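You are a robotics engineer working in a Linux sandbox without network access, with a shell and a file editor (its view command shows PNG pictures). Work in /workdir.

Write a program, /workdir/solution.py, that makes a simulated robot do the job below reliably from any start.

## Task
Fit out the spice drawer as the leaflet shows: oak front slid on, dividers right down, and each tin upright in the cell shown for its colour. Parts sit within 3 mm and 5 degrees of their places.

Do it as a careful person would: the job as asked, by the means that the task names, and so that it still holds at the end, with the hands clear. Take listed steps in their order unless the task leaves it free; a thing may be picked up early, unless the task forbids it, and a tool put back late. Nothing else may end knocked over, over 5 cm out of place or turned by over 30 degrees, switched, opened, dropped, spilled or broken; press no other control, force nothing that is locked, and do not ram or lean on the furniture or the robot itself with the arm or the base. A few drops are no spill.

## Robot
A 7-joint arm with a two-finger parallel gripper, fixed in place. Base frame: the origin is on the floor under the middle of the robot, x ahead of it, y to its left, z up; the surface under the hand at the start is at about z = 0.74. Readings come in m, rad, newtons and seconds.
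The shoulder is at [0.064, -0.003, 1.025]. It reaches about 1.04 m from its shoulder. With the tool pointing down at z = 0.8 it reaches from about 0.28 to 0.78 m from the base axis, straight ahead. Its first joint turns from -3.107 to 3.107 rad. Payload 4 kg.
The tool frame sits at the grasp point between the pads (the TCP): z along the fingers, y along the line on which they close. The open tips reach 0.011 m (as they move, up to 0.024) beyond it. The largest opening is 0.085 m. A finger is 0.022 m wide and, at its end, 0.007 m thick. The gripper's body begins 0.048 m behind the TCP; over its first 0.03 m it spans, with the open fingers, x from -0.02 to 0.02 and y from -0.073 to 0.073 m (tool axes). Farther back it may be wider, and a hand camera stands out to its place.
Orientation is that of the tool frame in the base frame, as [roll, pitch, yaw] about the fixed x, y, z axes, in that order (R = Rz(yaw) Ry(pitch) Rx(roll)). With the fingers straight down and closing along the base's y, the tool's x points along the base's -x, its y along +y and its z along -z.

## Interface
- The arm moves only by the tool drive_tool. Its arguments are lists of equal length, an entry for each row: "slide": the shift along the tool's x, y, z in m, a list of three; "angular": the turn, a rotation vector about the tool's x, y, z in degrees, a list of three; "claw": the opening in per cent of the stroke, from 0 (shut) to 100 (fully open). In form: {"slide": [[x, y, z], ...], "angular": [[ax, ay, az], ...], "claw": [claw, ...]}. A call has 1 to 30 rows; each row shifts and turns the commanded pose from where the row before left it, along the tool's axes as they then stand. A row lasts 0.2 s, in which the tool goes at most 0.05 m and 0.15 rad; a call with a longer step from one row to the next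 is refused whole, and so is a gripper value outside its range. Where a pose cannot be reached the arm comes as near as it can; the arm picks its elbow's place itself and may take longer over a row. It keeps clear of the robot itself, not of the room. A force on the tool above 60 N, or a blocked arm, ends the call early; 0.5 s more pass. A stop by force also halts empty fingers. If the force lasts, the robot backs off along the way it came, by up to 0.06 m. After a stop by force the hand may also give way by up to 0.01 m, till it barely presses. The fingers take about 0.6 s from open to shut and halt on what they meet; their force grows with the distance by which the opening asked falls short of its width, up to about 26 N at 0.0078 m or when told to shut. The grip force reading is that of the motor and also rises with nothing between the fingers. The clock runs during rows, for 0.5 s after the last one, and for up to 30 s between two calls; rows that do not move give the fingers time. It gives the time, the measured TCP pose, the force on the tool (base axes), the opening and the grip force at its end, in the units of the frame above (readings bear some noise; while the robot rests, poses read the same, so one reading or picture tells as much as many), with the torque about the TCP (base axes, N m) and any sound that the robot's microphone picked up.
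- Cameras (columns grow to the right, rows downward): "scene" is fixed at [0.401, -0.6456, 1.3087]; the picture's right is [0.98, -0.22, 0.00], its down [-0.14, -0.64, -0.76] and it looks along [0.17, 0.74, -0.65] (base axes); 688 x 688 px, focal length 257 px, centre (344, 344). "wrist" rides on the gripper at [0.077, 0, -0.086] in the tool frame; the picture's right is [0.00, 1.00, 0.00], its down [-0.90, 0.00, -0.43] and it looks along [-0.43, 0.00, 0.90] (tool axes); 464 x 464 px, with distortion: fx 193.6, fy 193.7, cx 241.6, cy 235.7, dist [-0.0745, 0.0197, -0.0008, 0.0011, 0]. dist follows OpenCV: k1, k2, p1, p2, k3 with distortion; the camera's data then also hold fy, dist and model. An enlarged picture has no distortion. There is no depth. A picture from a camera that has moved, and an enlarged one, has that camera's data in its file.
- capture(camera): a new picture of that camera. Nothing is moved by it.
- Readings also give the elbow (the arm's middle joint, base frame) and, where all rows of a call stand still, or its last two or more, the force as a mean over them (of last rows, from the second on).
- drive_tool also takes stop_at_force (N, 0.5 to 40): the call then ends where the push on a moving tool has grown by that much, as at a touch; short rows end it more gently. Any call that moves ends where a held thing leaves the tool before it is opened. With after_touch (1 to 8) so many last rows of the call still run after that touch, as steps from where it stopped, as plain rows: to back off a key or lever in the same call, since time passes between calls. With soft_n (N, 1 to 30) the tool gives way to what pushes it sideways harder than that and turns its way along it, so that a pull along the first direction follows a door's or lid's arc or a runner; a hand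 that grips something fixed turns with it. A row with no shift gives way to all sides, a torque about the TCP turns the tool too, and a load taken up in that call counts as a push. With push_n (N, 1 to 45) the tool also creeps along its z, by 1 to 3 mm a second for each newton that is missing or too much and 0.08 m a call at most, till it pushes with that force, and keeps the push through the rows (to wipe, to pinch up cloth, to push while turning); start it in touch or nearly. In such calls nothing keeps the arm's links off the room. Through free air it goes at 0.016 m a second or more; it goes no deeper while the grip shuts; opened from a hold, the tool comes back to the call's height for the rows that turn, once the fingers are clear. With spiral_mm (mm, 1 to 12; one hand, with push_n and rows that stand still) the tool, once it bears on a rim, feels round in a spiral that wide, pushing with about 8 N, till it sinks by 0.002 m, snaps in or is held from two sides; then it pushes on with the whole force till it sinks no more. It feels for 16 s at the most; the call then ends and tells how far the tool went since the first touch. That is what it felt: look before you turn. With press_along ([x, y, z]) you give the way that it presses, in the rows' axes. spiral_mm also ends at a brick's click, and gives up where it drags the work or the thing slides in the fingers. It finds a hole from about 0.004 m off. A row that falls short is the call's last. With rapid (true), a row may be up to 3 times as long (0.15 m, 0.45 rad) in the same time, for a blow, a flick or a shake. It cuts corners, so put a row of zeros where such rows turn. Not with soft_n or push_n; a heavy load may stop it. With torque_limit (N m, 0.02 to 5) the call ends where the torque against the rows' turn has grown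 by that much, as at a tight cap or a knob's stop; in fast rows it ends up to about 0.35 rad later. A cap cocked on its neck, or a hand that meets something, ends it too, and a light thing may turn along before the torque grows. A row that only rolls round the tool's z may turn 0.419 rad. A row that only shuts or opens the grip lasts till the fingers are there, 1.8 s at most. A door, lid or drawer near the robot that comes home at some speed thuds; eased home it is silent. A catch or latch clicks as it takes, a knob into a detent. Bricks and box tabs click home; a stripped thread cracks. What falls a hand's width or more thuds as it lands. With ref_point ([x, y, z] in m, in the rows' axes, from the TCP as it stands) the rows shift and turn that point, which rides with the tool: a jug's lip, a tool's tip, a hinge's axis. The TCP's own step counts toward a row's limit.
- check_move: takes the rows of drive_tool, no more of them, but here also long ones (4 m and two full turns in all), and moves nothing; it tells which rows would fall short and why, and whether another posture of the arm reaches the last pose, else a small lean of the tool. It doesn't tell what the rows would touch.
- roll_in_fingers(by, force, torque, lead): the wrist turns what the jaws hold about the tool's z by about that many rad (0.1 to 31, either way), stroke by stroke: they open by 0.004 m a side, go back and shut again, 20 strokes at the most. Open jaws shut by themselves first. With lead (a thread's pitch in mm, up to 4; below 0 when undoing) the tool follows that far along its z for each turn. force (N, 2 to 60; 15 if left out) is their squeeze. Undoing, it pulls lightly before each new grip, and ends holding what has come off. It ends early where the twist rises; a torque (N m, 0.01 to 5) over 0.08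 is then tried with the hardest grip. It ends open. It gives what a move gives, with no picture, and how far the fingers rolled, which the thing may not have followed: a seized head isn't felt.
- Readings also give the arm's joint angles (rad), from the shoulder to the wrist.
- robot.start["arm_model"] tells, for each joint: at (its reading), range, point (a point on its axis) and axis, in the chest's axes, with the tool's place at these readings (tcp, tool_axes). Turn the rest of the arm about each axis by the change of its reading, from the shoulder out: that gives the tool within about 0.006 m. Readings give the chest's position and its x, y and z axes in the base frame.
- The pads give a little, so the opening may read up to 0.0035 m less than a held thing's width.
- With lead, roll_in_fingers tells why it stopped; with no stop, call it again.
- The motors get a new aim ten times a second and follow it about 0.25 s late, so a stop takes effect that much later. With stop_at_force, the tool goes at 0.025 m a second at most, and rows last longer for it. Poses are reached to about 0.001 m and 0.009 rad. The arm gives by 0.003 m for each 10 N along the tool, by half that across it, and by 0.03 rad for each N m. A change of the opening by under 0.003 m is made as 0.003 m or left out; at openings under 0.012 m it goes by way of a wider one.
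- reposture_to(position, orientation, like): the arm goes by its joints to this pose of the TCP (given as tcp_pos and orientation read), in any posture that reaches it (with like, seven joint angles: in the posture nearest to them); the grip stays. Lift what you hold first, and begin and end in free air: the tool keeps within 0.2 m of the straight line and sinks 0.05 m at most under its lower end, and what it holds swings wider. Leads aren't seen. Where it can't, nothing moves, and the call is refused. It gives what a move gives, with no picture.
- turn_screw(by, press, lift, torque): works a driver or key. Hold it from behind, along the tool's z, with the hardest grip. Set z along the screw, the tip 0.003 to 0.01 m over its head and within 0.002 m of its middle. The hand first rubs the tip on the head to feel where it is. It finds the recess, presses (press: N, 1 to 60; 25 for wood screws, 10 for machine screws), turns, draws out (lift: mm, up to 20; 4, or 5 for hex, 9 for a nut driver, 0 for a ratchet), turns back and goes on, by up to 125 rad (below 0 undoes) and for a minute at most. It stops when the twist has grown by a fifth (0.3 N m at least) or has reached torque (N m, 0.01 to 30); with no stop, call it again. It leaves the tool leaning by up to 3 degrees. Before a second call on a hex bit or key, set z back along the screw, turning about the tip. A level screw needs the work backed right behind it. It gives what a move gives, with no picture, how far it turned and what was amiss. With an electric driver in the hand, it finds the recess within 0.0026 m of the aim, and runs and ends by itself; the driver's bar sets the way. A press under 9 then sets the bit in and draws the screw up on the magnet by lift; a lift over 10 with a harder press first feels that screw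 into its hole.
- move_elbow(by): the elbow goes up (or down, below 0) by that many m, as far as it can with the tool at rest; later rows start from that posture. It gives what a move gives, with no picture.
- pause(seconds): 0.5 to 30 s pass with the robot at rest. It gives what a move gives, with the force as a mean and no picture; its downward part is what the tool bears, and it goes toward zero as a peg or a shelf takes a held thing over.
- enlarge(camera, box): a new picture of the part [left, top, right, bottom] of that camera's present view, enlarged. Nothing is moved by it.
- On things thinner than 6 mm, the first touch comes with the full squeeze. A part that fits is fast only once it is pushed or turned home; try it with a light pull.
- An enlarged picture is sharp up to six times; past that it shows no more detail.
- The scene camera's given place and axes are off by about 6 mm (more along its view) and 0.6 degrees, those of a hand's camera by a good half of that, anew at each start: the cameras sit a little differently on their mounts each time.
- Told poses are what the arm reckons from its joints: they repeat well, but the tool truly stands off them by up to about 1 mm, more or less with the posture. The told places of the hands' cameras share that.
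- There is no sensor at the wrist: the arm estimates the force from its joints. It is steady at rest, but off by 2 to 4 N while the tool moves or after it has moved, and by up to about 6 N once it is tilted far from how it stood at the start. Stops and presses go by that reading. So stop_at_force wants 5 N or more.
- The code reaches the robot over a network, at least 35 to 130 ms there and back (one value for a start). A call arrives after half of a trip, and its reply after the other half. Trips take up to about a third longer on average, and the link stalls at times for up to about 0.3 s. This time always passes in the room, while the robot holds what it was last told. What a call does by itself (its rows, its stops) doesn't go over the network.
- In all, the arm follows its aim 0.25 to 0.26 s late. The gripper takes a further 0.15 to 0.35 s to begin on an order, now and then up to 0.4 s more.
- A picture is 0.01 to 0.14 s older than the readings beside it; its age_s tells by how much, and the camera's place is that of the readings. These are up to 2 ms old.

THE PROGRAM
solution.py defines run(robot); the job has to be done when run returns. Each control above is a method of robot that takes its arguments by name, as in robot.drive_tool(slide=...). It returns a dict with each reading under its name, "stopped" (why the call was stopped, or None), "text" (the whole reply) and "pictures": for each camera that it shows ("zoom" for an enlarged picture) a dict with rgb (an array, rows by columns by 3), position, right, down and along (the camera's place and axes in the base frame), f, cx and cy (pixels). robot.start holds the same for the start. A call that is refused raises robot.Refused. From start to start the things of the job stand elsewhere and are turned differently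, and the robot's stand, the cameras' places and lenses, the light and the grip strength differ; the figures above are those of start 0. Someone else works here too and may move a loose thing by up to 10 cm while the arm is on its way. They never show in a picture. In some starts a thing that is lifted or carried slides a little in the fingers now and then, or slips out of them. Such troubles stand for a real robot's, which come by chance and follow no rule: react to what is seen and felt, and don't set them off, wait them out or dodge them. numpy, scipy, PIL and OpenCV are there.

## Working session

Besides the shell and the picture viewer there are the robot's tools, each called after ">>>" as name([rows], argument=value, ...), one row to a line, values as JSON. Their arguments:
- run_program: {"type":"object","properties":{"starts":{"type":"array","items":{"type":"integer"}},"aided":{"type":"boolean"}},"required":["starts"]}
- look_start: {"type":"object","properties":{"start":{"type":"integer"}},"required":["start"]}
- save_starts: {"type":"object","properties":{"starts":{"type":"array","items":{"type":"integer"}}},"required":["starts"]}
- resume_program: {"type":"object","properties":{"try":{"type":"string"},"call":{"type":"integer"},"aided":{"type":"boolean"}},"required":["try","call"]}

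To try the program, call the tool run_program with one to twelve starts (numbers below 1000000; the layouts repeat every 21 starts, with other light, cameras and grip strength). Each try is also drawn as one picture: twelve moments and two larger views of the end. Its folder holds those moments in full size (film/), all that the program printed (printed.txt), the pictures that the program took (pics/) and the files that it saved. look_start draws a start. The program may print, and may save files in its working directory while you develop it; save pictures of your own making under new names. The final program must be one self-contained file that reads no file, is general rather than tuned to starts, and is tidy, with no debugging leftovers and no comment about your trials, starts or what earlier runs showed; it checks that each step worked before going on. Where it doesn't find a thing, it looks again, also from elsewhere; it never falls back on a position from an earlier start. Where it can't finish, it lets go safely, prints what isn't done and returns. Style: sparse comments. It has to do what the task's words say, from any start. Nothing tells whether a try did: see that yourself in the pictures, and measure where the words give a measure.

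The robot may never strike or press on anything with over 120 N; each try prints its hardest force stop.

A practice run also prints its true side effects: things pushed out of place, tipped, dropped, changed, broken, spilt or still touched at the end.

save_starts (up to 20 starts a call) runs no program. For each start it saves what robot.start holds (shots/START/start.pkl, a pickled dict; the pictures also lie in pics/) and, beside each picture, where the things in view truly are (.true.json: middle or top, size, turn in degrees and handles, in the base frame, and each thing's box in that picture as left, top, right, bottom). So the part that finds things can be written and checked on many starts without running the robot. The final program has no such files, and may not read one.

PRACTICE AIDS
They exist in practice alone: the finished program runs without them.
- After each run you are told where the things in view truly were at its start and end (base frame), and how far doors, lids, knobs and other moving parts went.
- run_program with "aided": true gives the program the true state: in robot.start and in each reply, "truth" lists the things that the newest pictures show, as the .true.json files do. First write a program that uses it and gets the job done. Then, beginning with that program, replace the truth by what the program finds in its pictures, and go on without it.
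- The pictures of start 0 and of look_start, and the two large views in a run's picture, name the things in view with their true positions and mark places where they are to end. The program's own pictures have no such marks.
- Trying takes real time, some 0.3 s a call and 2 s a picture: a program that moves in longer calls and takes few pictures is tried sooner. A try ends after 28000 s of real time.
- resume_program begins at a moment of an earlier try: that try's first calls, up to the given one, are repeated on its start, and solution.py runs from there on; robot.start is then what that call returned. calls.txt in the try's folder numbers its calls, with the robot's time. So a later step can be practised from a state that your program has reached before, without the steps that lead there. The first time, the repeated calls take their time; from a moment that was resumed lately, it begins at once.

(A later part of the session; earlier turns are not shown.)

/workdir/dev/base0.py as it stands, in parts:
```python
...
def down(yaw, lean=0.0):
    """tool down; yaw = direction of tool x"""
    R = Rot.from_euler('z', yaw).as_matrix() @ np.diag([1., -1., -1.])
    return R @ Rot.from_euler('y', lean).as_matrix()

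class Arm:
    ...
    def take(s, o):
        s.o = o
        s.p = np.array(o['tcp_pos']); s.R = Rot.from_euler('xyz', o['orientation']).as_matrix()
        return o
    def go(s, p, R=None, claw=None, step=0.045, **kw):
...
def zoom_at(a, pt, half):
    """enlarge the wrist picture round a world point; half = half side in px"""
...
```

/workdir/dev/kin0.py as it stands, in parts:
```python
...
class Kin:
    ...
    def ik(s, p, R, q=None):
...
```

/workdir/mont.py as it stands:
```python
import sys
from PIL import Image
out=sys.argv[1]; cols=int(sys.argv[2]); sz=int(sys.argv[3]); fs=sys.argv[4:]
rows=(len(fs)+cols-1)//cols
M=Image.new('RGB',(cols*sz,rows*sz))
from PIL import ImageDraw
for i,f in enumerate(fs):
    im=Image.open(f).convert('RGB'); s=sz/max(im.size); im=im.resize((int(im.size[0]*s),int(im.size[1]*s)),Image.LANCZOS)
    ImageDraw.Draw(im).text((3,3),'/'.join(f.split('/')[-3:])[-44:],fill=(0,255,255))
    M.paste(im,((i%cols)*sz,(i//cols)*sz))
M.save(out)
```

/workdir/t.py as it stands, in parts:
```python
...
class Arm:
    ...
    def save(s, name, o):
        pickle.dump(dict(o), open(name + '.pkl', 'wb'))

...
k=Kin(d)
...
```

```bash
cd /workdir; cat >> dev/kin0.py <<'E'

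def repost(a, k, p, R):
    q, e = k.ik(np.array(p), R)
    o = a.take(a.r.reposture_to(position=list(map(float, p)), orientation=Rot.from_matrix(R).as_euler('xyz').tolist(), like=q.tolist()))
    print('repost', np.round(p, 4), 'err', np.round((a.p - p) * 1e3, 1), o['t'], np.round(q, 2), o['joint angles'], round(e, 4))
def scene_zoom(a, pt, half):
    c = a.r.start['pictures']['scene']
    d = np.array(pt) - c['position']
    u, v = c['cx'] + c['f'] * d @ c['right'] / (d @ c['along']), c['cy'] + c['f'] * d @ c['down'] / (d @ c['along'])
    return a.r.enlarge(camera='scene', box=[int(u - half), int(v - half), int(u + half), int(v + half)])
E
cat dev/base0.py dev/kin0.py > solution.py; cat >> solution.py <<'E'

def run(robot):
    a = Arm(robot); k = Kin(robot.start)
    repost(a, k, [0.45, -0.05, 1.15], down(0))
    a.go([0.45, -0.05, 1.25], down(0.0))
    scene_zoom(a, a.p + [0.02, 0, 0.06], 80)
    a.go([0.45, -0.05, 1.25], down(1.57))
    scene_zoom(a, a.p + [0.0, 0, 0.06], 80)
    a.go([0.45, -0.05, 1.25], down(1.57), claw=10)
    robot.pause(seconds=1)
    scene_zoom(a, a.p + [0.0, 0, 0.06], 80)
    robot.capture(camera='wrist')
    a.go([0.52, 0.03, 0.95], down(0.0), claw=100)
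    robot.capture(camera='wrist'); zoom_at(a,[0.57,0.03,0.79],190)
    def raw(s, an=(0,0,0), n=1):
        p0=a.p; R0=a.R
        o=a.take(robot.drive_tool(slide=[list(s)]*n, angular=[list(an)]*n, claw=[100]*n))
        print('raw', s, an, n, np.round(R0.T@(a.p-p0)*1e3,1), np.round(np.degrees(Rot.from_matrix(R0.T@a.R).as_rotvec()),2), o['ft_force'], o['t'])
    raw((0,0,0)); raw((0,0,0))
    for i in range(5): raw((0.0003,0,0))
    for i in range(4): raw((-0.0003,0,0))
    for i in range(4): raw((0,0.0003,0))
    for i in range(3): raw((0,0,0.002))
    for i in range(3): raw((0,0,0),(0,0,0.2))
    a.go([0.50, -0.10, 0.90], down(0.0))
    robot.capture(camera='wrist'); zoom_at(a,[0.565,-0.12,0.79],100)
    a.go([0.56, -0.12, 0.90], down(-1.57))
    robot.capture(camera='wrist'); zoom_at(a,[0.565,-0.12,0.77],100)
    a.go([0.56, -0.14, 0.88], down(-1.57, -0.3))
    zoom_at(a,[0.565,-0.12,0.77],100)
    a.go([0.56, 0.10, 0.90], down(1.57))
    zoom_at(a,[0.57,0.13,0.79],110)
    a.go([0.69, 0.0, 0.88], down(1.57))
    zoom_at(a,[0.72,0.05,0.78],130)
    a.go([0.69, 0.0, 0.9], down(-1.57))
    zoom_at(a,[0.72,-0.03,0.78],130)
    a.go([0.69, -0.28, 0.92], down(-1.57))
    zoom_at(a,[0.753,-0.296,0.8],130)
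    a.go([0.68, -0.27, 0.92], down(0))
    zoom_at(a,[0.753,-0.296,0.8],130)
    a.go([0.68, -0.36, 0.95], down(-2.5,-0.4))
    zoom_at(a,[0.753,-0.296,0.78],90)
E
```

```text
(no output)
```

>>> run_program(starts=[3])

```text
start 3: the program ran to its end; ended at 64 s after 53 calls; force stops 0; side effects: none; picture: runs/006_start3/film.png
truly, at the start (base frame, m): oak drawer front middle [0.753, -0.296, 0.786], turned 37.0 degrees; long divider middle [0.766, 0.046, 0.767], turned -94.0 degrees; short divider middle [0.685, -0.025, 0.767], turned -94.0 degrees; short divider middle [0.695, 0.127, 0.767], turned -94.0 degrees; short divider middle [0.723, -0.027, 0.767], turned -94.0 degrees; short divider middle [0.733, 0.125, 0.767], turned -94.0 degrees; cinnamon tin middle [0.608, 0.315, 0.782], turned -124.0 degrees; paprika tin middle [0.538, 0.207, 0.782], turned -90.0 degrees; turmeric tin middle [0.429, -0.255, 0.782], turned -84.0 degrees; thyme tin middle [0.702, 0.233, 0.782], turned -74.0 degrees; cloves tin middle [0.464, 0.339, 0.782], turned -37.0 degrees; ginger tin middle [0.615, -0.239, 0.782], turned -102.0 degrees; poppy seeds tin middle [0.684, 0.316, 0.782], turned -94.0 degrees; mace tin middle [0.624, 0.22, 0.782], turned -92.0 degrees; nutmeg tin middle [0.603, -0.366, 0.782], turned -94.0 degrees; juniper tin middle [0.509, -0.293, 0.782], turned -33.0 degrees
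truly, at the end (base frame, m): oak drawer front middle [0.753, -0.296, 0.786], turned 37.0 degrees; long divider middle [0.766, 0.046, 0.767], turned -94.0 degrees; short divider middle [0.685, -0.025, 0.767], turned -94.0 degrees; short divider middle [0.695, 0.127, 0.767], turned -94.0 degrees; short divider middle [0.723, -0.027, 0.767], turned -94.0 degrees; short divider middle [0.733, 0.125, 0.767], turned -94.0 degrees; cinnamon tin middle [0.608, 0.315, 0.782], turned -124.0 degrees; paprika tin middle [0.538, 0.207, 0.782], turned -90.0 degrees; turmeric tin middle [0.429, -0.255, 0.782], turned -84.0 degrees; thyme tin middle [0.702, 0.233, 0.782], turned -74.0 degrees; ginger tin middle [0.615, -0.239, 0.782], turned -102.0 degrees; poppy seeds tin middle [0.684, 0.316, 0.782], turned -94.0 degrees; mace tin middle [0.624, 0.22, 0.782], turned -92.0 degrees; nutmeg tin middle [0.603, -0.366, 0.782], turned -94.0 degrees; juniper tin middle [0.509, -0.293, 0.782], turned -33.0 degrees; leaflet middle [0.931, -0.097, 0.873], turned -89.0 degrees
) 1 [ 0.   0.  -0.1] [0. 0. 0.] [-0.3, -0.4, 0.3] 22.6
raw (0.0003, 0, 0) (0, 0, 0) 1 [ 0.9 -1.  -0.1] [0. 0. 0.] [-0.6, -0.6, 0.6] 23.5
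raw (0.0003, 0, 0) (0, 0, 0) 1 [0.6 0.9 0.2] [0. 0. 0.] [-0.4, -0.2, 0.7] 24.3
raw (-0.0003, 0, 0) (0, 0, 0) 1 [0. 0. 0.] [0. 0. 0.] [-0.4, -0.2, 0.6] 25.1
raw (-0.0003, 0, 0) (0, 0, 0) 1 [-0.8 -0.9 -0.2] [0. 0. 0.] [-0.2, -0.2, 1.1] 25.9
raw (-0.0003, 0, 0) (0, 0, 0) 1 [-0.6  1.1 -0. ] [0. 0. 0.] [-0.1, 0.0, 1.6] 26.7
raw (-0.0003, 0, 0) (0, 0, 0) 1 [ 0.  -0.1 -0.1] [0. 0. 0.] [-0.1, 0.1, 1.5] 27.5
raw (0, 0.0003, 0) (0, 0, 0) 1 [-0.  -0.   0.1] [0. 0. 0.] [0.0, 0.1, 1.4] 28.3
raw (0, 0.0003, 0) (0, 0, 0) 1 [0. 0. 0.] [0. 0. 0.] [-0.1, 0.2, 1.7] 29.1
raw (0, 0.0003, 0) (0, 0, 0) 1 [0. 0. 0.] [0. 0. 0.] [-0.1, 0.2, 1.7] 29.9
raw (0, 0.0003, 0) (0, 0, 0) 1 [-0.6  1.   0.1] [0. 0. 0.] [0.7, 0.0, 1.3] 30.8
raw (0, 0, 0.002) (0, 0, 0) 1 [ 0.1 -0.1  2.4] [0. 0. 0.] [0.8, 1.0, 1.5] 31.5
raw (0, 0, 0.002) (0, 0, 0) 1 [-0.  -0.1  1.9] [0. 0. 0.] [0.6, 0.7, 1.6] 32.3
raw (0, 0, 0.002) (0, 0, 0) 1 [-0.1 -0.2  2. ] [0. 0. 0.] [0.9, 0.5, 2.0] 33.2
raw (0, 0, 0) (0, 0, 0.2) 1 [ 0.   0.  -0.2] [0. 0. 0.] [0.9, 0.4, 2.0] 34.0
raw (0, 0, 0) (0, 0, 0.2) 1 [0. 0. 0.] [0. 0. 0.] [0.8, 0.4, 2.0] 34.9
raw (0, 0, 0) (0, 0, 0.2) 1 [-0.  -0.1 -0. ] [-0.   -0.    0.46] [0.6, 0.3, 1.7] 35.6
go [ 0.5 -0.1  0.9] err [0.8 0.1 0.2] rot [-0.02 -0.11  0.29] None 37.8 [-0.206, 0.492, 0.028, 1.712, -0.016, 0.939, 0.236] []
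go [ 0.56 -0.12  0.9 ] err [0.  0.5 0. ] rot [-0.38  0.   -0.34] None 41.0 [0.019, 0.641, 0.428, 1.489, -0.283, 1.08, -1.096] []
go [ 0.56 -0.14  0.88] err [-1.2 -0.4 -1.1] rot [ 0.27 -0.   -0.16] None 43.2 [-0.274, 0.738, 0.293, 1.398, -0.489, 1.223, -0.845] []
go [0.56 0.1  0.9 ] err [ 0.7 -0.8 -0.2] rot [-0.09 -0.11  0.17] None 48.6 [-0.042, 0.648, -0.396, 1.491, 0.274, 1.058, 1.15] []
go [0.69 0.   0.88] err [0.6 1.3 0.3] rot [0.09 0.   0.17] None 50.8 [-0.143, 0.939, -0.361, 0.956, 0.302, 1.293, 1.405] []
go [0.69 0.   0.9 ] err [-0.3 -0.4  0.7] rot [ 0.21 -0.   -0.34] None 56.1 [0.127, 0.89, 0.323, 0.96, -0.258, 1.323, -1.421] []
go [ 0.69 -0.28  0.92] err [ 0.5  1.2 -0.6] rot [-0.09 -0.29 -0.17] None 58.2 [-0.363, 1.108, 0.309, 0.415, -0.279, 1.639, -1.08] []
go [ 0.68 -0.27  0.92] err [-0.3 -1.2 -0.3] rot [-0.09 -0.17  0.23] None 61.5 [-0.389, 1.038, 0.099, 0.56, -0.082, 1.546, 0.438] []
go [ 0.68 -0.36  0.95] err [ -1.1  64.3 -21.8] rot [ -20.35    7.27 -100.45] None 64.0 [-0.501, 1.258, 0.145, 0.047, -0.276, 1.899, -0.237] []
```

```bash
cd /workdir; head -12 runs/006_start3/printed.txt | cut -c1-220; python3 mont.py m.png 4 464 $(ls runs/006_start3/pics/*zoom.png | head -3) runs/006_start3/pics/0{09,10,11}_wrist.png $(ls runs/006_start3/pics/*zoom.png | tail -n +4) 2>&1 | tail -1; ls runs/006_start3/pics/*.png | xargs -n1 basename | tr '\n' ' '
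```

```text
repost [ 0.45 -0.05  1.15] err [0.1 0.3 0.2] 7.5 [-0.13  0.19  0.    1.31  0.    1.64  0.13] [-0.124, 0.192, 0.009, 1.309, -0.002, 1.644, 0.131] 0.0
go [ 0.45 -0.05  1.25] err [-0.7 -0.7 -0.3] rot [-0.09  0.23  0.11] None 8.8 [-0.12, 0.248, 0.019, 0.909, -0.005, 1.981, 0.136] []
go [ 0.45 -0.05  1.25] err [ 0.2  0.2 -0.2] rot [ 0.09  0.23 -0.46] None 11.9 [-0.269, 0.267, -0.222, 0.892, 0.061, 1.991, 1.656] []
go [ 0.45 -0.05  1.25] err [0.3 0.1 0. ] rot [0.03 0.   0.23] None 13.6 [-0.265, 0.265, -0.218, 0.892, 0.061, 1.99, 1.644] []
go [0.52 0.03 0.95] err [ 0.2  0.  -0.2] rot [-0.21  0.29  0.29] None 18.4 [0.066, 0.445, 0.002, 1.607, 0.003, 1.086, -0.072] []
raw (0, 0, 0) (0, 0, 0) 1 [-0.3  0.4 -0.4] [ 0.    0.12 -0.17] [-0.1, -0.4, 0.3] 19.4
raw (0, 0, 0) (0, 0, 0) 1 [0. 0. 0.] [0. 0. 0.] [0.1, -0.4, 0.1] 20.2
raw (0.0003, 0, 0) (0, 0, 0) 1 [0.8 0.5 0.1] [0. 0. 0.] [-0.3, -0.5, 0.2] 21.0
raw (0.0003, 0, 0) (0, 0, 0) 1 [-0.  -0.1  0.1] [0. 0. 0.] [-0.2, -0.6, 0.2] 21.8
raw (0.0003, 0, 0) (0, 0, 0) 1 [ 0.   0.  -0.1] [0. 0. 0.] [-0.3, -0.4, 0.3] 22.6
raw (0.0003, 0, 0) (0, 0, 0) 1 [ 0.9 -1.  -0.1] [0. 0. 0.] [-0.6, -0.6, 0.6] 23.5
raw (0.0003, 0, 0) (0, 0, 0) 1 [0.6 0.9 0.2] [0. 0. 0.] [-0.4, -0.2, 0.7] 24.3
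FileNotFoundError: [Errno 2] No such file or directory: 'runs/006_start3/pics/009_wrist.png'
000_scene.png 000_wrist.png 004_zoom.png 006_zoom.png 010_zoom.png 011_wrist.png 013_wrist.png 014_zoom.png 041_wrist.png 042_zoom.png 045_wrist.png 046_zoom.png 048_zoom.png 051_zoom.png 053_zoom.png 056_zoom.png 058_zoom.png 061_zoom.png 063_zoom.png 
```

```bash
cd /workdir; P=runs/006_start3/pics; python3 mont.py m.png 4 464 $P/004_zoom.png $P/006_zoom.png $P/010_zoom.png $P/011_wrist.png $P/042_zoom.png $P/046_zoom.png $P/048_zoom.png $P/051_zoom.png $P/053_zoom.png $P/056_zoom.png $P/058_zoom.png $P/061_zoom.png
```

```text
(no output)
```

View /workdir/m.png

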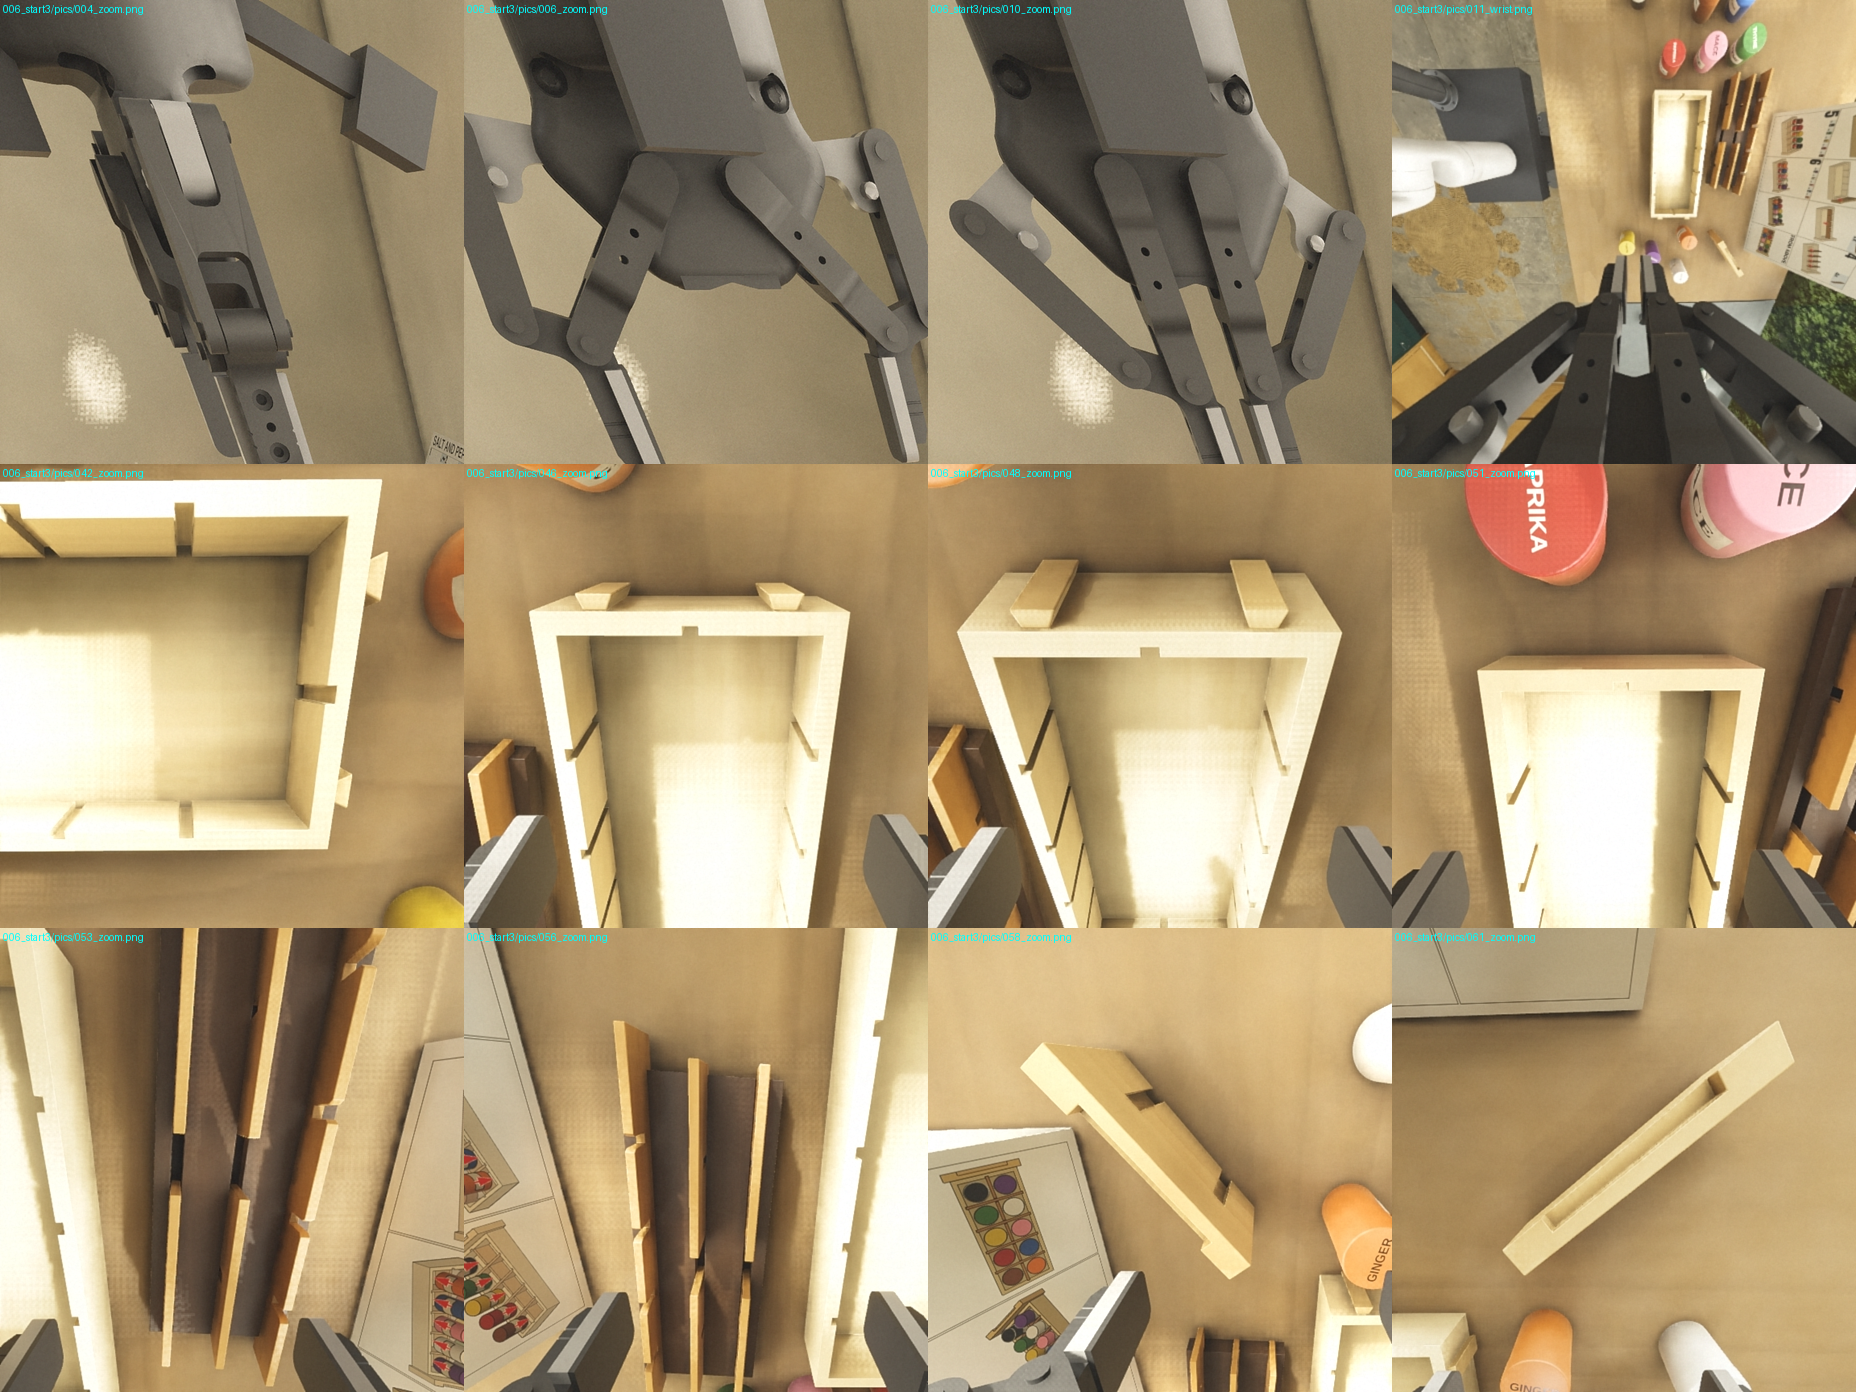

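```bash
cd /workdir; cat > vt.py <<'E'
import json, numpy as np, cv2
from PIL import Image
np.set_printoptions(precision=4,suppress=True,linewidth=200)
def load(path):
    d=json.load(open(path.replace('.png','.json'))); d['rgb']=np.array(Image.open(path).convert('RGB'))
    for k in('position','right','down','along'): d[k]=np.array(d[k])
    return d
def ray(d,u,v):
    r=d['along']+d['right']*(u-d['cx'])/d['f']+d['down']*(v-d['cy'])/d['f']; return d['position'],r/np.linalg.norm(r)
def tri(*obs):
    A=np.zeros((3,3));b=np.zeros(3)
    for d,u,v in obs:
        c,r=ray(d,u,v);M=np.eye(3)-np.outer(r,r);A+=M;b+=M@c
    return np.linalg.solve(A,b)
def onz(d,u,v,z):
    c,r=ray(d,u,v);return c+r*(z-c[2])/r[2]
def proj(d,P):
    q=(np.asarray(P)-d['position'])@np.array([d['right'],d['down'],d['along']]).T
    return q[...,:2]/q[...,2:]*d['f']+[d['cx'],d['cy']]
def rect(d,o,a,b,w,h,s):
    """plane picture: origin o, axes a (right), b (down), size w,h in m, s px/m"""
    U,V=np.meshgrid(np.arange(int(w*s))/s,np.arange(int(h*s))/s)
    P=np.array(o)+U[...,None]*np.array(a)+V[...,None]*np.array(b)
    uv=proj(d,P).astype(np.float32)-0.5
    return cv2.remap(d['rgb'],uv[...,0],uv[...,1],cv2.INTER_CUBIC)
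E
python3 - <<'E'
from vt import *
P='runs/006_start3/pics/'
a,b,c,e=[load(P+n+'_zoom.png') for n in('042','046','048','051')]
print(tri((a,381,15),(b,65,148),(c,29,168)),tri((a,328,385),(b,386,148),(c,414,168)))
print('bottom',tri((b,103,133),(c,75,109)),tri((b,349,133),(c,380,109)))
print('far',onz(e,86,207,0.79),onz(e,373,204,0.79))
print('inner',tri((a,347,53),(b,92,171),(c,65,193)),tri((a,309,364),(b,359,171),(c,380,193)))
print('floor',tri((a,307,92),(b,126,172)),tri((a,287,335),(c,336,194)))
for n in('004','006','010'):
    d=load(P+n+'_zoom.png');print(d['position'],d['f'],d['cx'],d['cy'],d['rgb'].shape)
E
```

```text
[ 0.638  -0.1685  0.7955] [ 0.5007 -0.1697  0.7963]
bottom [ 0.6387 -0.1682  0.7369] [ 0.5019 -0.1699  0.7406]
far [0.4983 0.1458 0.79  ] [0.6395 0.1468 0.79  ]
inner [ 0.6278 -0.1586  0.7954] [ 0.5108 -0.1596  0.7955]
floor [ 0.6223 -0.1527  0.7645] [ 0.5227 -0.1508  0.7819]
[ 0.4026 -0.4963  1.3088] 1272.2 1173.9 1419.0 (688, 688, 3)
[ 0.4026 -0.4963  1.3088] 1272.2 1259.9 1419.0 (688, 688, 3)
[ 0.4026 -0.4963  1.3088] 1272.2 1259.9 1419.0 (688, 688, 3)
```

```bash
cd /workdir; cat > meas.py <<'E'
from vt import *
import glob
from scipy.optimize import least_squares
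from scipy.spatial.transform import Rotation as Rot
from scipy.ndimage import map_coordinates
def cproj(d,P,cal):
    q=(P-d['position'])@np.array([d['right'],d['down'],d['along']]).T
    q=(q-cal[:3])@Rot.from_rotvec(cal[3:6]).as_matrix()
    return q[...,:2]/q[...,2:]*d['f']*(1+cal[6])+[d['cx'],d['cy']]
def find(d,uv,n,R):
    im=d.setdefault('fl',cv2.GaussianBlur(d['rgb'].astype(np.float32),(0,0),0.6))
    t=np.arange(-R-1,R+1.01,0.5); tg=n[:,::-1]*[1,-1]
    pr=0
    for k in(-1.5,0,1.5):
        p=(uv[:,None]+n[:,None]*t[None,:,None]+tg[:,None]*k-0.5).astype(np.float32)
        pr=pr+cv2.remap(im,p[...,0],p[...,1],cv2.INTER_CUBIC)/3
    g=np.linalg.norm(pr[:,2:]-pr[:,:-2],axis=2); t=t[1:-1]
    i=np.argmax((g*np.exp(-.5*(t/R)**2))[:,1:-1],1)+1; r=np.arange(len(uv))
    a,b,c=g[r,i-1],g[r,i],g[r,i+1]
    off=t[i]+0.5*np.clip(0.5*(a-c)/np.minimum(a-2*b+c,-1e-6),-1,1)
    return off,(b>7)&(b>=a)&(b>=c)
def fit(views,model,par,free,cal,freecal=True,Rs=(8,5,3,2,2)):
    names=list(free)
    for R in Rs:
        P,T,N=model(par); obs=[]
        for d in views:
            uv=cproj(d,P,cal); t=cproj(d,P+T*1e-4,cal)-uv; ln=np.linalg.norm(t,axis=1); t/=ln[:,None]; n=t[:,::-1]*[1,-1]
            v=d['position']-P
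            ok=(uv>6).all(1)&(uv<d['rgb'].shape[0]-6).all(1)&(np.einsum('ij,ij->i',v,N)>0.1*np.linalg.norm(v,axis=1))&(v@d['along']<-.02)
            i=np.flatnonzero(ok)
            if len(i)==0: continue
            off,good=find(d,uv[i],n[i],R); i=i[good]
            obs.append((d,i,uv[i]+n[i]*off[good,None],n[i]))
        def res(x):
            p=dict(par); p.update(zip(names,x[7:])); P=model(p)[0]; c=x[:7] if freecal else cal
            return np.concatenate([((cproj(d,P[i],c)-m)*n).sum(1) for d,i,m,n in obs]+[(x[:7]-(0 if freecal else cal))/np.array([.003]*3+[.006]*3+[.002])])
        x0=np.r_[cal,[par[k] for k in names]]
        r=least_squares(res,x0,loss='cauchy',f_scale=max(R/4,.5),x_scale=1e-3)
        par=dict(par);par.update(zip(names,r.x[7:]))
        if freecal: cal=r.x[:7]
    print('n',len(r.fun),'med',np.median(np.abs(r.fun)).round(3),'cal',cal)
    print({k:round(float(par[k]),5) for k in names})
    return par,cal
def segs(S,par):
    P=[];T=[];N=[]
    for a,b,n,k in S:
        a=np.array(a,float);b=np.array(b,float)
        for s in (np.arange(k)+1)/(k+1): P.append(a+(b-a)*s);T.append((b-a)/np.linalg.norm(b-a));N.append(n)
    R=Rot.from_euler('z',par['yaw']).as_matrix()
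    return np.array(P)@R.T+[par['x'],par['y'],par.get('z',0)],np.array(T)@R.T,np.array(N,float)@R.T
def draw(views,model,par,cal,out,cols=4,sc=1):
    P,T,N=model(par);ims=[]
    for d in views:
        im=cv2.resize(d['rgb'],None,fx=sc,fy=sc,interpolation=cv2.INTER_CUBIC);v=d['position']-P
        for u in cproj(d,P[(np.einsum('ij,ij->i',v,N)>0)&(v@d['along']<-.02)],cal): cv2.circle(im,(int(u[0]*sc),int(u[1]*sc)),1,(0,0,255),-1)
        ims.append(im)
    while len(ims)%cols: ims.append(ims[0]*0)
    Image.fromarray(np.vstack([np.hstack(ims[i:i+cols]) for i in range(0,len(ims),cols)])).save(out)
UP=(0,0,1)
def drawer(p):
    S=[];L,W,l,w,H=p['L']/2,p['W']/2,p['l']/2,p['w']/2,p['H'];g=p['g']/2;gd=p['gd']
    for s in(1,-1):
        S+=[((-L,s*W,H),(L,s*W,H),UP,60),((s*L,-W,H),(s*L,W,H),UP,30)]
        S+=[((-L,s*W,p['B']),(L,s*W,p['B']),(0,s,0),30),((s*L,-W,p['B']),(s*L,W,p['B']),(s,0,0),15)]
        for k in range(5): S+=[((.06*(k-2)-.024,s*w,H),(.06*(k-2)+.024,s*w,H),UP,10)]
        for t in(1,-1):
            S+=[((s*l,t*.006,H),(s*l,t*.054,H),UP,10),((s*l,t*g,H),(s*l,t*g,H-.035),(-s,0,0),8),((s*l,t*g,H),(s*(l+gd),t*g,H),UP,2)]
            for k in range(4):
                x=p['pitch']*(k-1.5)
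                S+=[((x+t*g,s*w,H),(x+t*g,s*w,H-.035),(0,-s,0),8),((x+t*g,s*w,H),(x+t*g,s*(w+gd),H),UP,2)]
        for k in range(4):
            x=p['pitch']*(k-1.5);S+=[((x-g,s*(w+gd),H),(x+g,s*(w+gd),H),UP,3)]
        S+=[((-l,s*w,p['F']),(l,s*w,p['F']),(0,-s,-.2),30)]
        for t in(1,-1):
            S+=[((L+p['rd'],s*p['ry']+t*p['rw']/2,p['B']+.003),(L+p['rd'],s*p['ry']+t*p['rw']/2,H-.012),(1,0,0),10)]
        S+=[((L+p['rd'],s*p['ry']-.008,p['B']),(L+p['rd'],s*p['ry']+.008,p['B']),(1,0,0),6)]
    return segs(S,p)
if __name__=='__main__':
    V=[load(f'runs/006_start3/pics/{n}_zoom.png') for n in('014','042','046','048','051')]+[load(f'runs/005_start3/pics/{n}_zoom.png') for n in('004','008','011')]
    par=dict(x=.569,y=-.0105,yaw=np.radians(-89.6),L=.318,W=.138,l=.294,w=.114,H=.796,B=.74,F=.75,g=.007,gd=.004,pitch=.06,rd=.008,ry=.04,rw=.024)
    par,cal=fit(V,drawer,par,['x','y','yaw','H'],np.zeros(7),Rs=(10,6,4))
    par,cal=fit(V,drawer,par,[k for k in par if k!='L'],cal,Rs=(6,4,3,2,2))
    draw(V,drawer,par,cal,'m.png'); np.save('cal3.npy',cal); import pickle; pickle.dump(par,open('par3.pkl','wb'))
E
time python3 meas.py
```

```text
n 2344 med 0.737 cal [ 0.0006  0.0009 -0.0022 -0.0016 -0.0026  0.0046  0.0133]
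{'x': 0.56846, 'y': -0.01121, 'yaw': -1.57278, 'H': 0.79692}
n 2137 med 0.212 cal [-0.0001  0.002   0.0032  0.0062  0.0002  0.0056 -0.0009]
{'x': 0.56831, 'y': -0.01124, 'yaw': -1.5721, 'W': 0.13421, 'l': 0.29421, 'w': 0.11432, 'H': 0.79844, 'B': 0.74652, 'F': 0.74848, 'g': 0.00683, 'gd': 0.0039, 'pitch': 0.05997, 'rd': -1089.35948, 'ry': 743.18404, 'rw': 78.06059}
real	0m12.772s
user	0m18.345s
sys	0m0.292s
```

View /workdir/m.png

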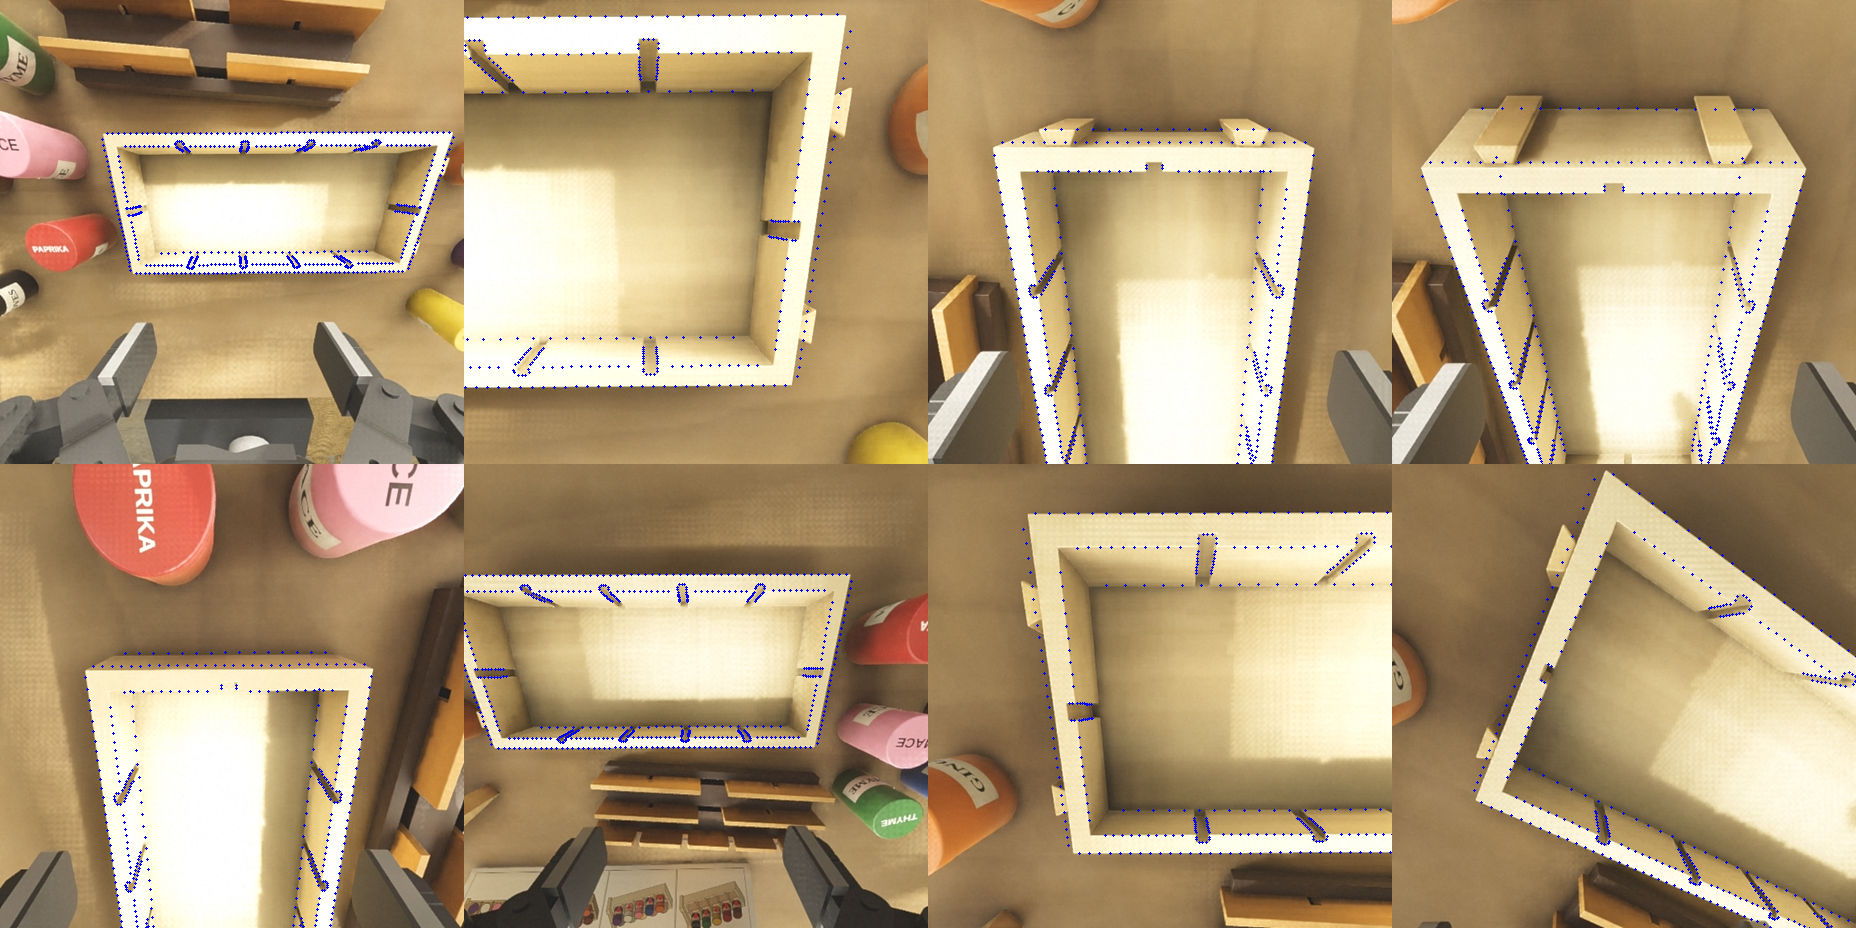

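```bash
cd /workdir; cat > meas2.py <<'E'
from meas import *
import pickle
V=[load(f'runs/006_start3/pics/{n}_zoom.png') for n in('014','042','046','048','051','053')]+[load(f'runs/005_start3/pics/{n}_zoom.png') for n in('004','008','011')]
par=pickle.load(open('par3.pkl','rb')); cal=np.load('cal3.npy')
par.update(L=.314,rd=.008,ry=.04,rw=.022,B=.74)
par,cal=fit(V,drawer,par,['x','y','yaw','H','rd','ry','rw'],cal,Rs=(8,5,3))
par,cal=fit(V,drawer,par,[k for k in par if k not in('pitch',)],cal,Rs=(3,2,2))
np.save('cal3.npy',cal); pickle.dump(par,open('par3b.pkl','wb'))
def crect(d,o,a,b,w,h,s):
    U,Vv=np.meshgrid(np.arange(int(w*s))/s,np.arange(int(h*s))/s)
    P=np.array(o)+U[...,None]*np.array(a)+Vv[...,None]*np.array(b)
    uv=cproj(d,P,cal).astype(np.float32)-0.5
    im=cv2.remap(d['rgb'],uv[...,0],uv[...,1],cv2.INTER_CUBIC)
    for k in range(0,int(w*100)+1): cv2.line(im,(int(k*s/100),0),(int(k*s/100),12),(0,0,255),1)
    for k in range(0,int(h*100)+1): cv2.line(im,(0,int(k*s/100)),(12,int(k*s/100)),(0,0,255),1)
    return im
R=Rot.from_euler('z',par['yaw']).as_matrix();c=np.array([par['x'],par['y'],0])
ims=[crect(V[3],c+R@[.157+par['rd'],-.07,.81],R[:,1],[0,0,-1],.14,.08,6000),crect(V[2],c+R@[.145,.0,.796],R[:,1],R[:,0],.07,.04,12000)]
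# front
F=[load(f'runs/006_start3/pics/{n}_zoom.png') for n in('058','061')]+[load(f'runs/005_start3/pics/{n}_zoom.png') for n in('018','021')]
def front(p):
    S=[];a,b,H=p['t']/2,p['w']/2,p['H'];n=p['n']/2
    S+=[((-a,-b,H),(-a,b,H),UP,40)]
    for s in(1,-1):
        S+=[((-a,s*b,H),(a,s*b,H),UP,8),((a,s*b,H),(a,s*n,H),UP,8),((a,s*n,H),(p['nd'],s*n,H),UP,4),((-a,s*b,H),(-a,s*b,.745),(-1,0,0),15)]
        for t in(1,-1): S+=[((-a,s*p['gy']+t*p['gw']/2,.748),(-a,s*p['gy']+t*p['gw']/2,.795),(-1,0,0),12)]
    S+=[((p['nd'],-n,H),(p['nd'],n,H),UP,25)]
    return segs(S,p)
fp=dict(x=.753,y=-.296,yaw=np.radians(37),t=.018,w=.156,H=.832,n=.1,nd=0,gy=.04,gw=.014)
fp,_=fit(F,front,fp,['x','y','yaw','H'],cal,False,Rs=(8,5))
fp,_=fit(F,front,fp,list(fp),cal,False,Rs=(8,5,3,2))
draw(F,front,fp,cal,'m2.png')
R=Rot.from_euler('z',fp['yaw']).as_matrix();c=np.array([fp['x'],fp['y'],0])
ims+=[crect(F[2],c+R@[-.009,.08,.84],-R[:,1],[0,0,-1],.175,.1,4800),crect(F[1],c+R@[.009,.08,.84],-R[:,1],[0,0,-1],.175,.1,4800)]
D=load('runs/005_start3/pics/025_zoom.png')
R=Rot.from_euler('z',np.radians(-94)).as_matrix()
ims+=[crect(D,np.array([.685,-.025,0])+R@[-.07,-.003,.81],R[:,0],[0,0,-1],.14,.08,6000),crect(D,np.array([.766,.046,0])+R@[0,-.003,.81],R[:,0],[0,0,-1],.14,.08,6000)]
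Image.fromarray(np.vstack([np.hstack([i[:479,:839] for i in ims[k:k+2]]) for k in(0,2,4)])).save('m.png')
E
time python3 meas2.py
```

```text
n 2681 med 0.245 cal [-0.0001  0.0018  0.0033  0.0062  0.0002  0.0056  0.0004]
{'x': 0.56829, 'y': -0.01119, 'yaw': -1.57197, 'H': 0.79814, 'rd': 0.00553, 'ry': 0.04182, 'rw': 0.0173}
n 2560 med 0.187 cal [-0.0001  0.002   0.0033  0.0068  0.0003  0.0057  0.0001]
{'x': 0.56831, 'y': -0.01119, 'yaw': -1.57214, 'L': 0.31415, 'W': 0.13409, 'l': 0.29416, 'w': 0.11423, 'H': 0.79836, 'B': 0.74091, 'F': 0.74839, 'g': 0.00681, 'gd': 0.00389, 'rd': 0.00559, 'ry': 0.04171, 'rw': 0.017}
n 495 med 0.603 cal [-0.0001  0.002   0.0033  0.0068  0.0003  0.0057  0.0001]
{'x': 0.75307, 'y': -0.29694, 'yaw': 0.65231, 'H': 0.83261}
n 465 med 0.134 cal [-0.0001  0.002   0.0033  0.0068  0.0003  0.0057  0.0001]
{'x': 0.75298, 'y': -0.29706, 'yaw': 0.65131, 't': 0.01787, 'w': 0.15543, 'H': 0.83261, 'n': 0.10012, 'nd': 0.00244, 'gy': 0.04014, 'gw': 0.01186}
real	0m12.906s
user	0m16.627s
sys	0m0.352s
```

View /workdir/m.png

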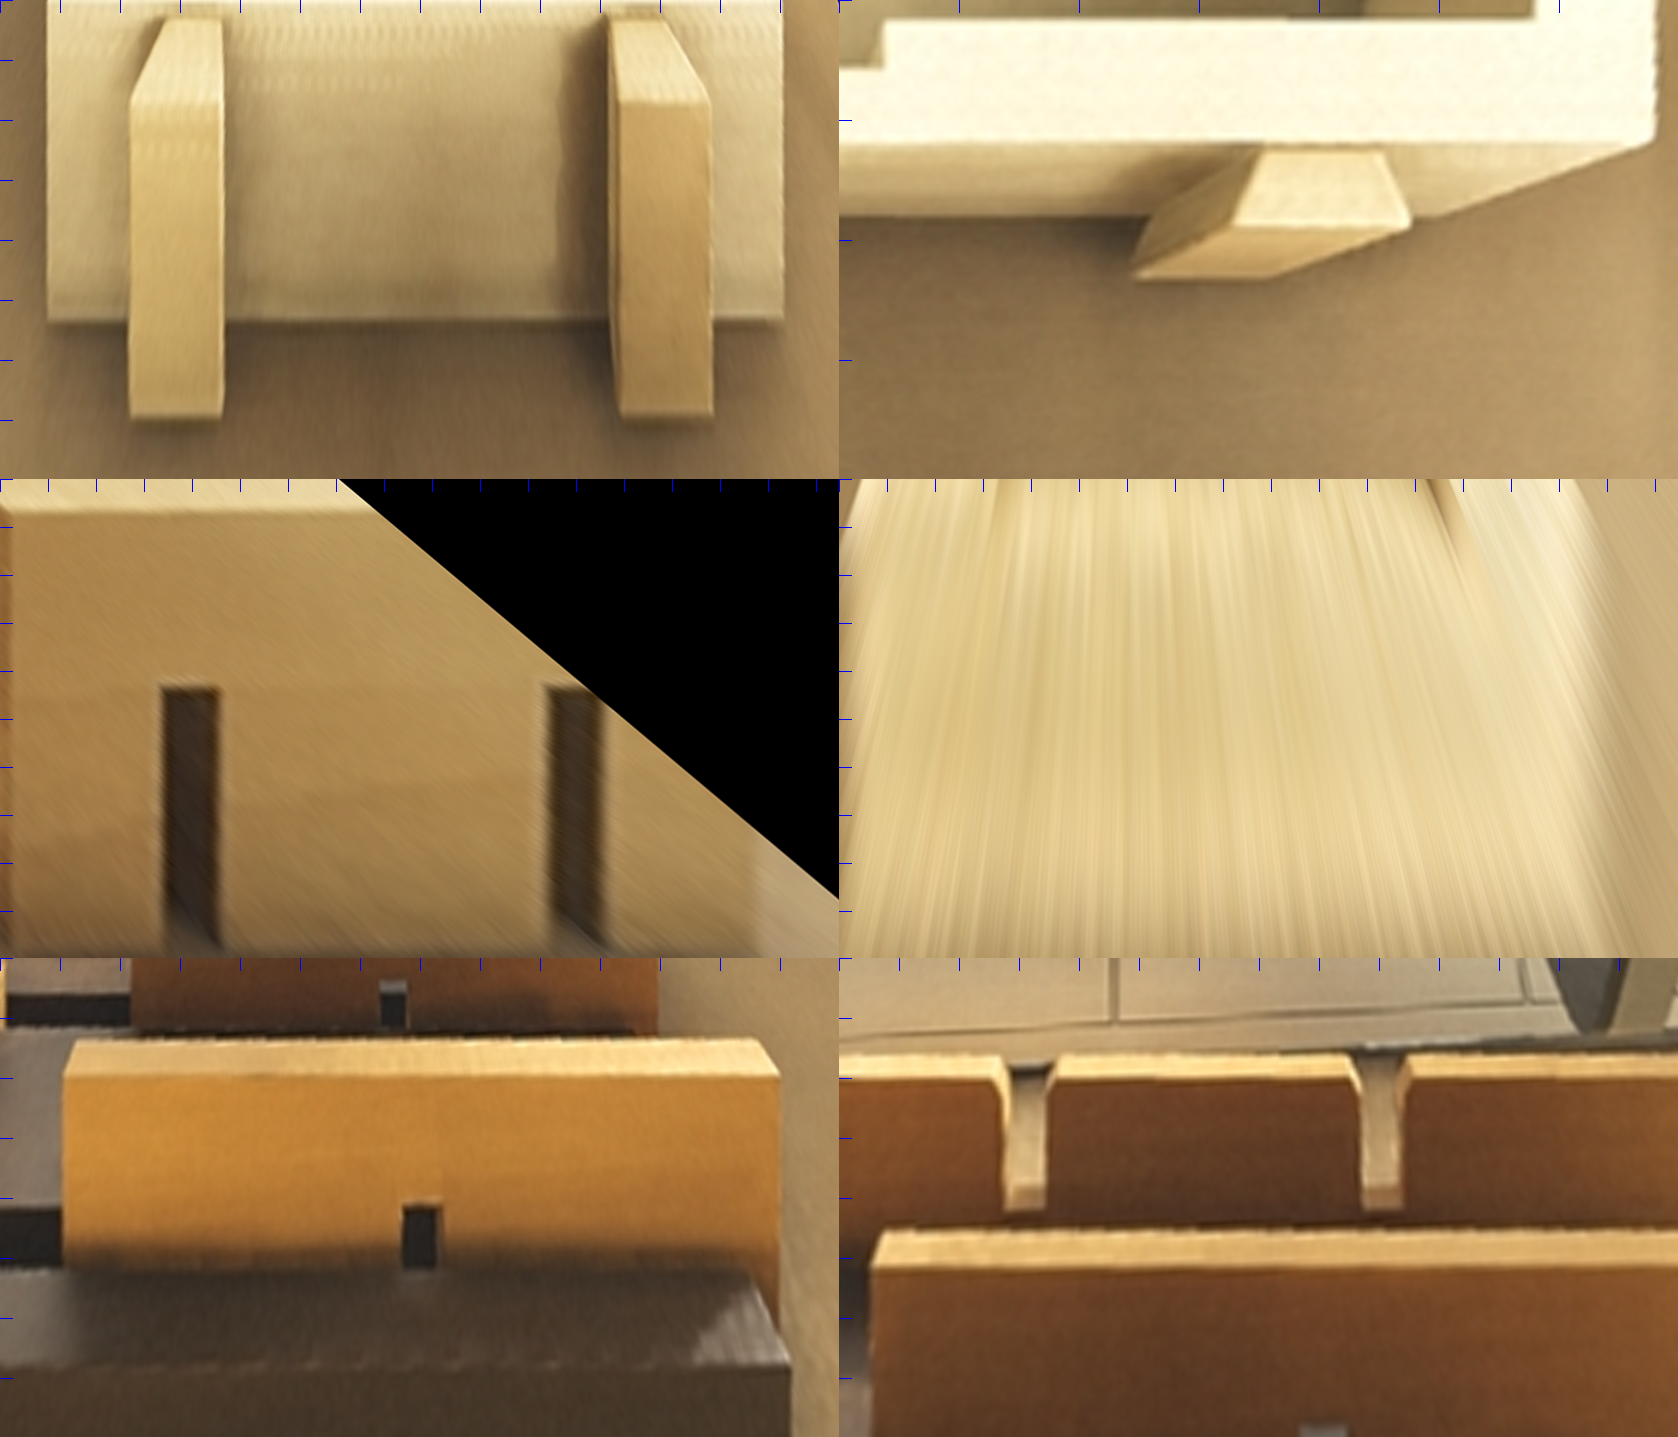

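```bash
cd /workdir; python3 - <<'E'
from vt import *
P='runs/006_start3/pics/'
d=load(P+'061_zoom.png')
for z in(.832,.822,.818,.814,.81): print(z,np.linalg.norm(onz(d,334,164,z)-onz(d,168,301,z)))
ims=[]
for n in('004','006','010'):
    d=load(P+n+'_zoom.png')
    im=rect(d,[.45-.11,-.05,1.25+.19],[1,0,0],[0,0,-1],.22,.22,2700)
    for k in range(23):
        cv2.line(im,(k*27,0),(k*27,594),(0,0,255) if k==11 else (120,160,160),1) if k%2 else None
        cv2.line(im,(0,k*27),(594,k*27),(0,0,255) if k==19 else (120,160,160),1) if k%2 else None
    ims.append(im)
Image.fromarray(np.hstack(ims)).save('m.png')
E
```

```text
0.832 0.09711841863902149
0.822 0.10269673102495037
0.818 0.10492805597932194
0.814 0.10715938093369351
0.81 0.10939070588806496
```

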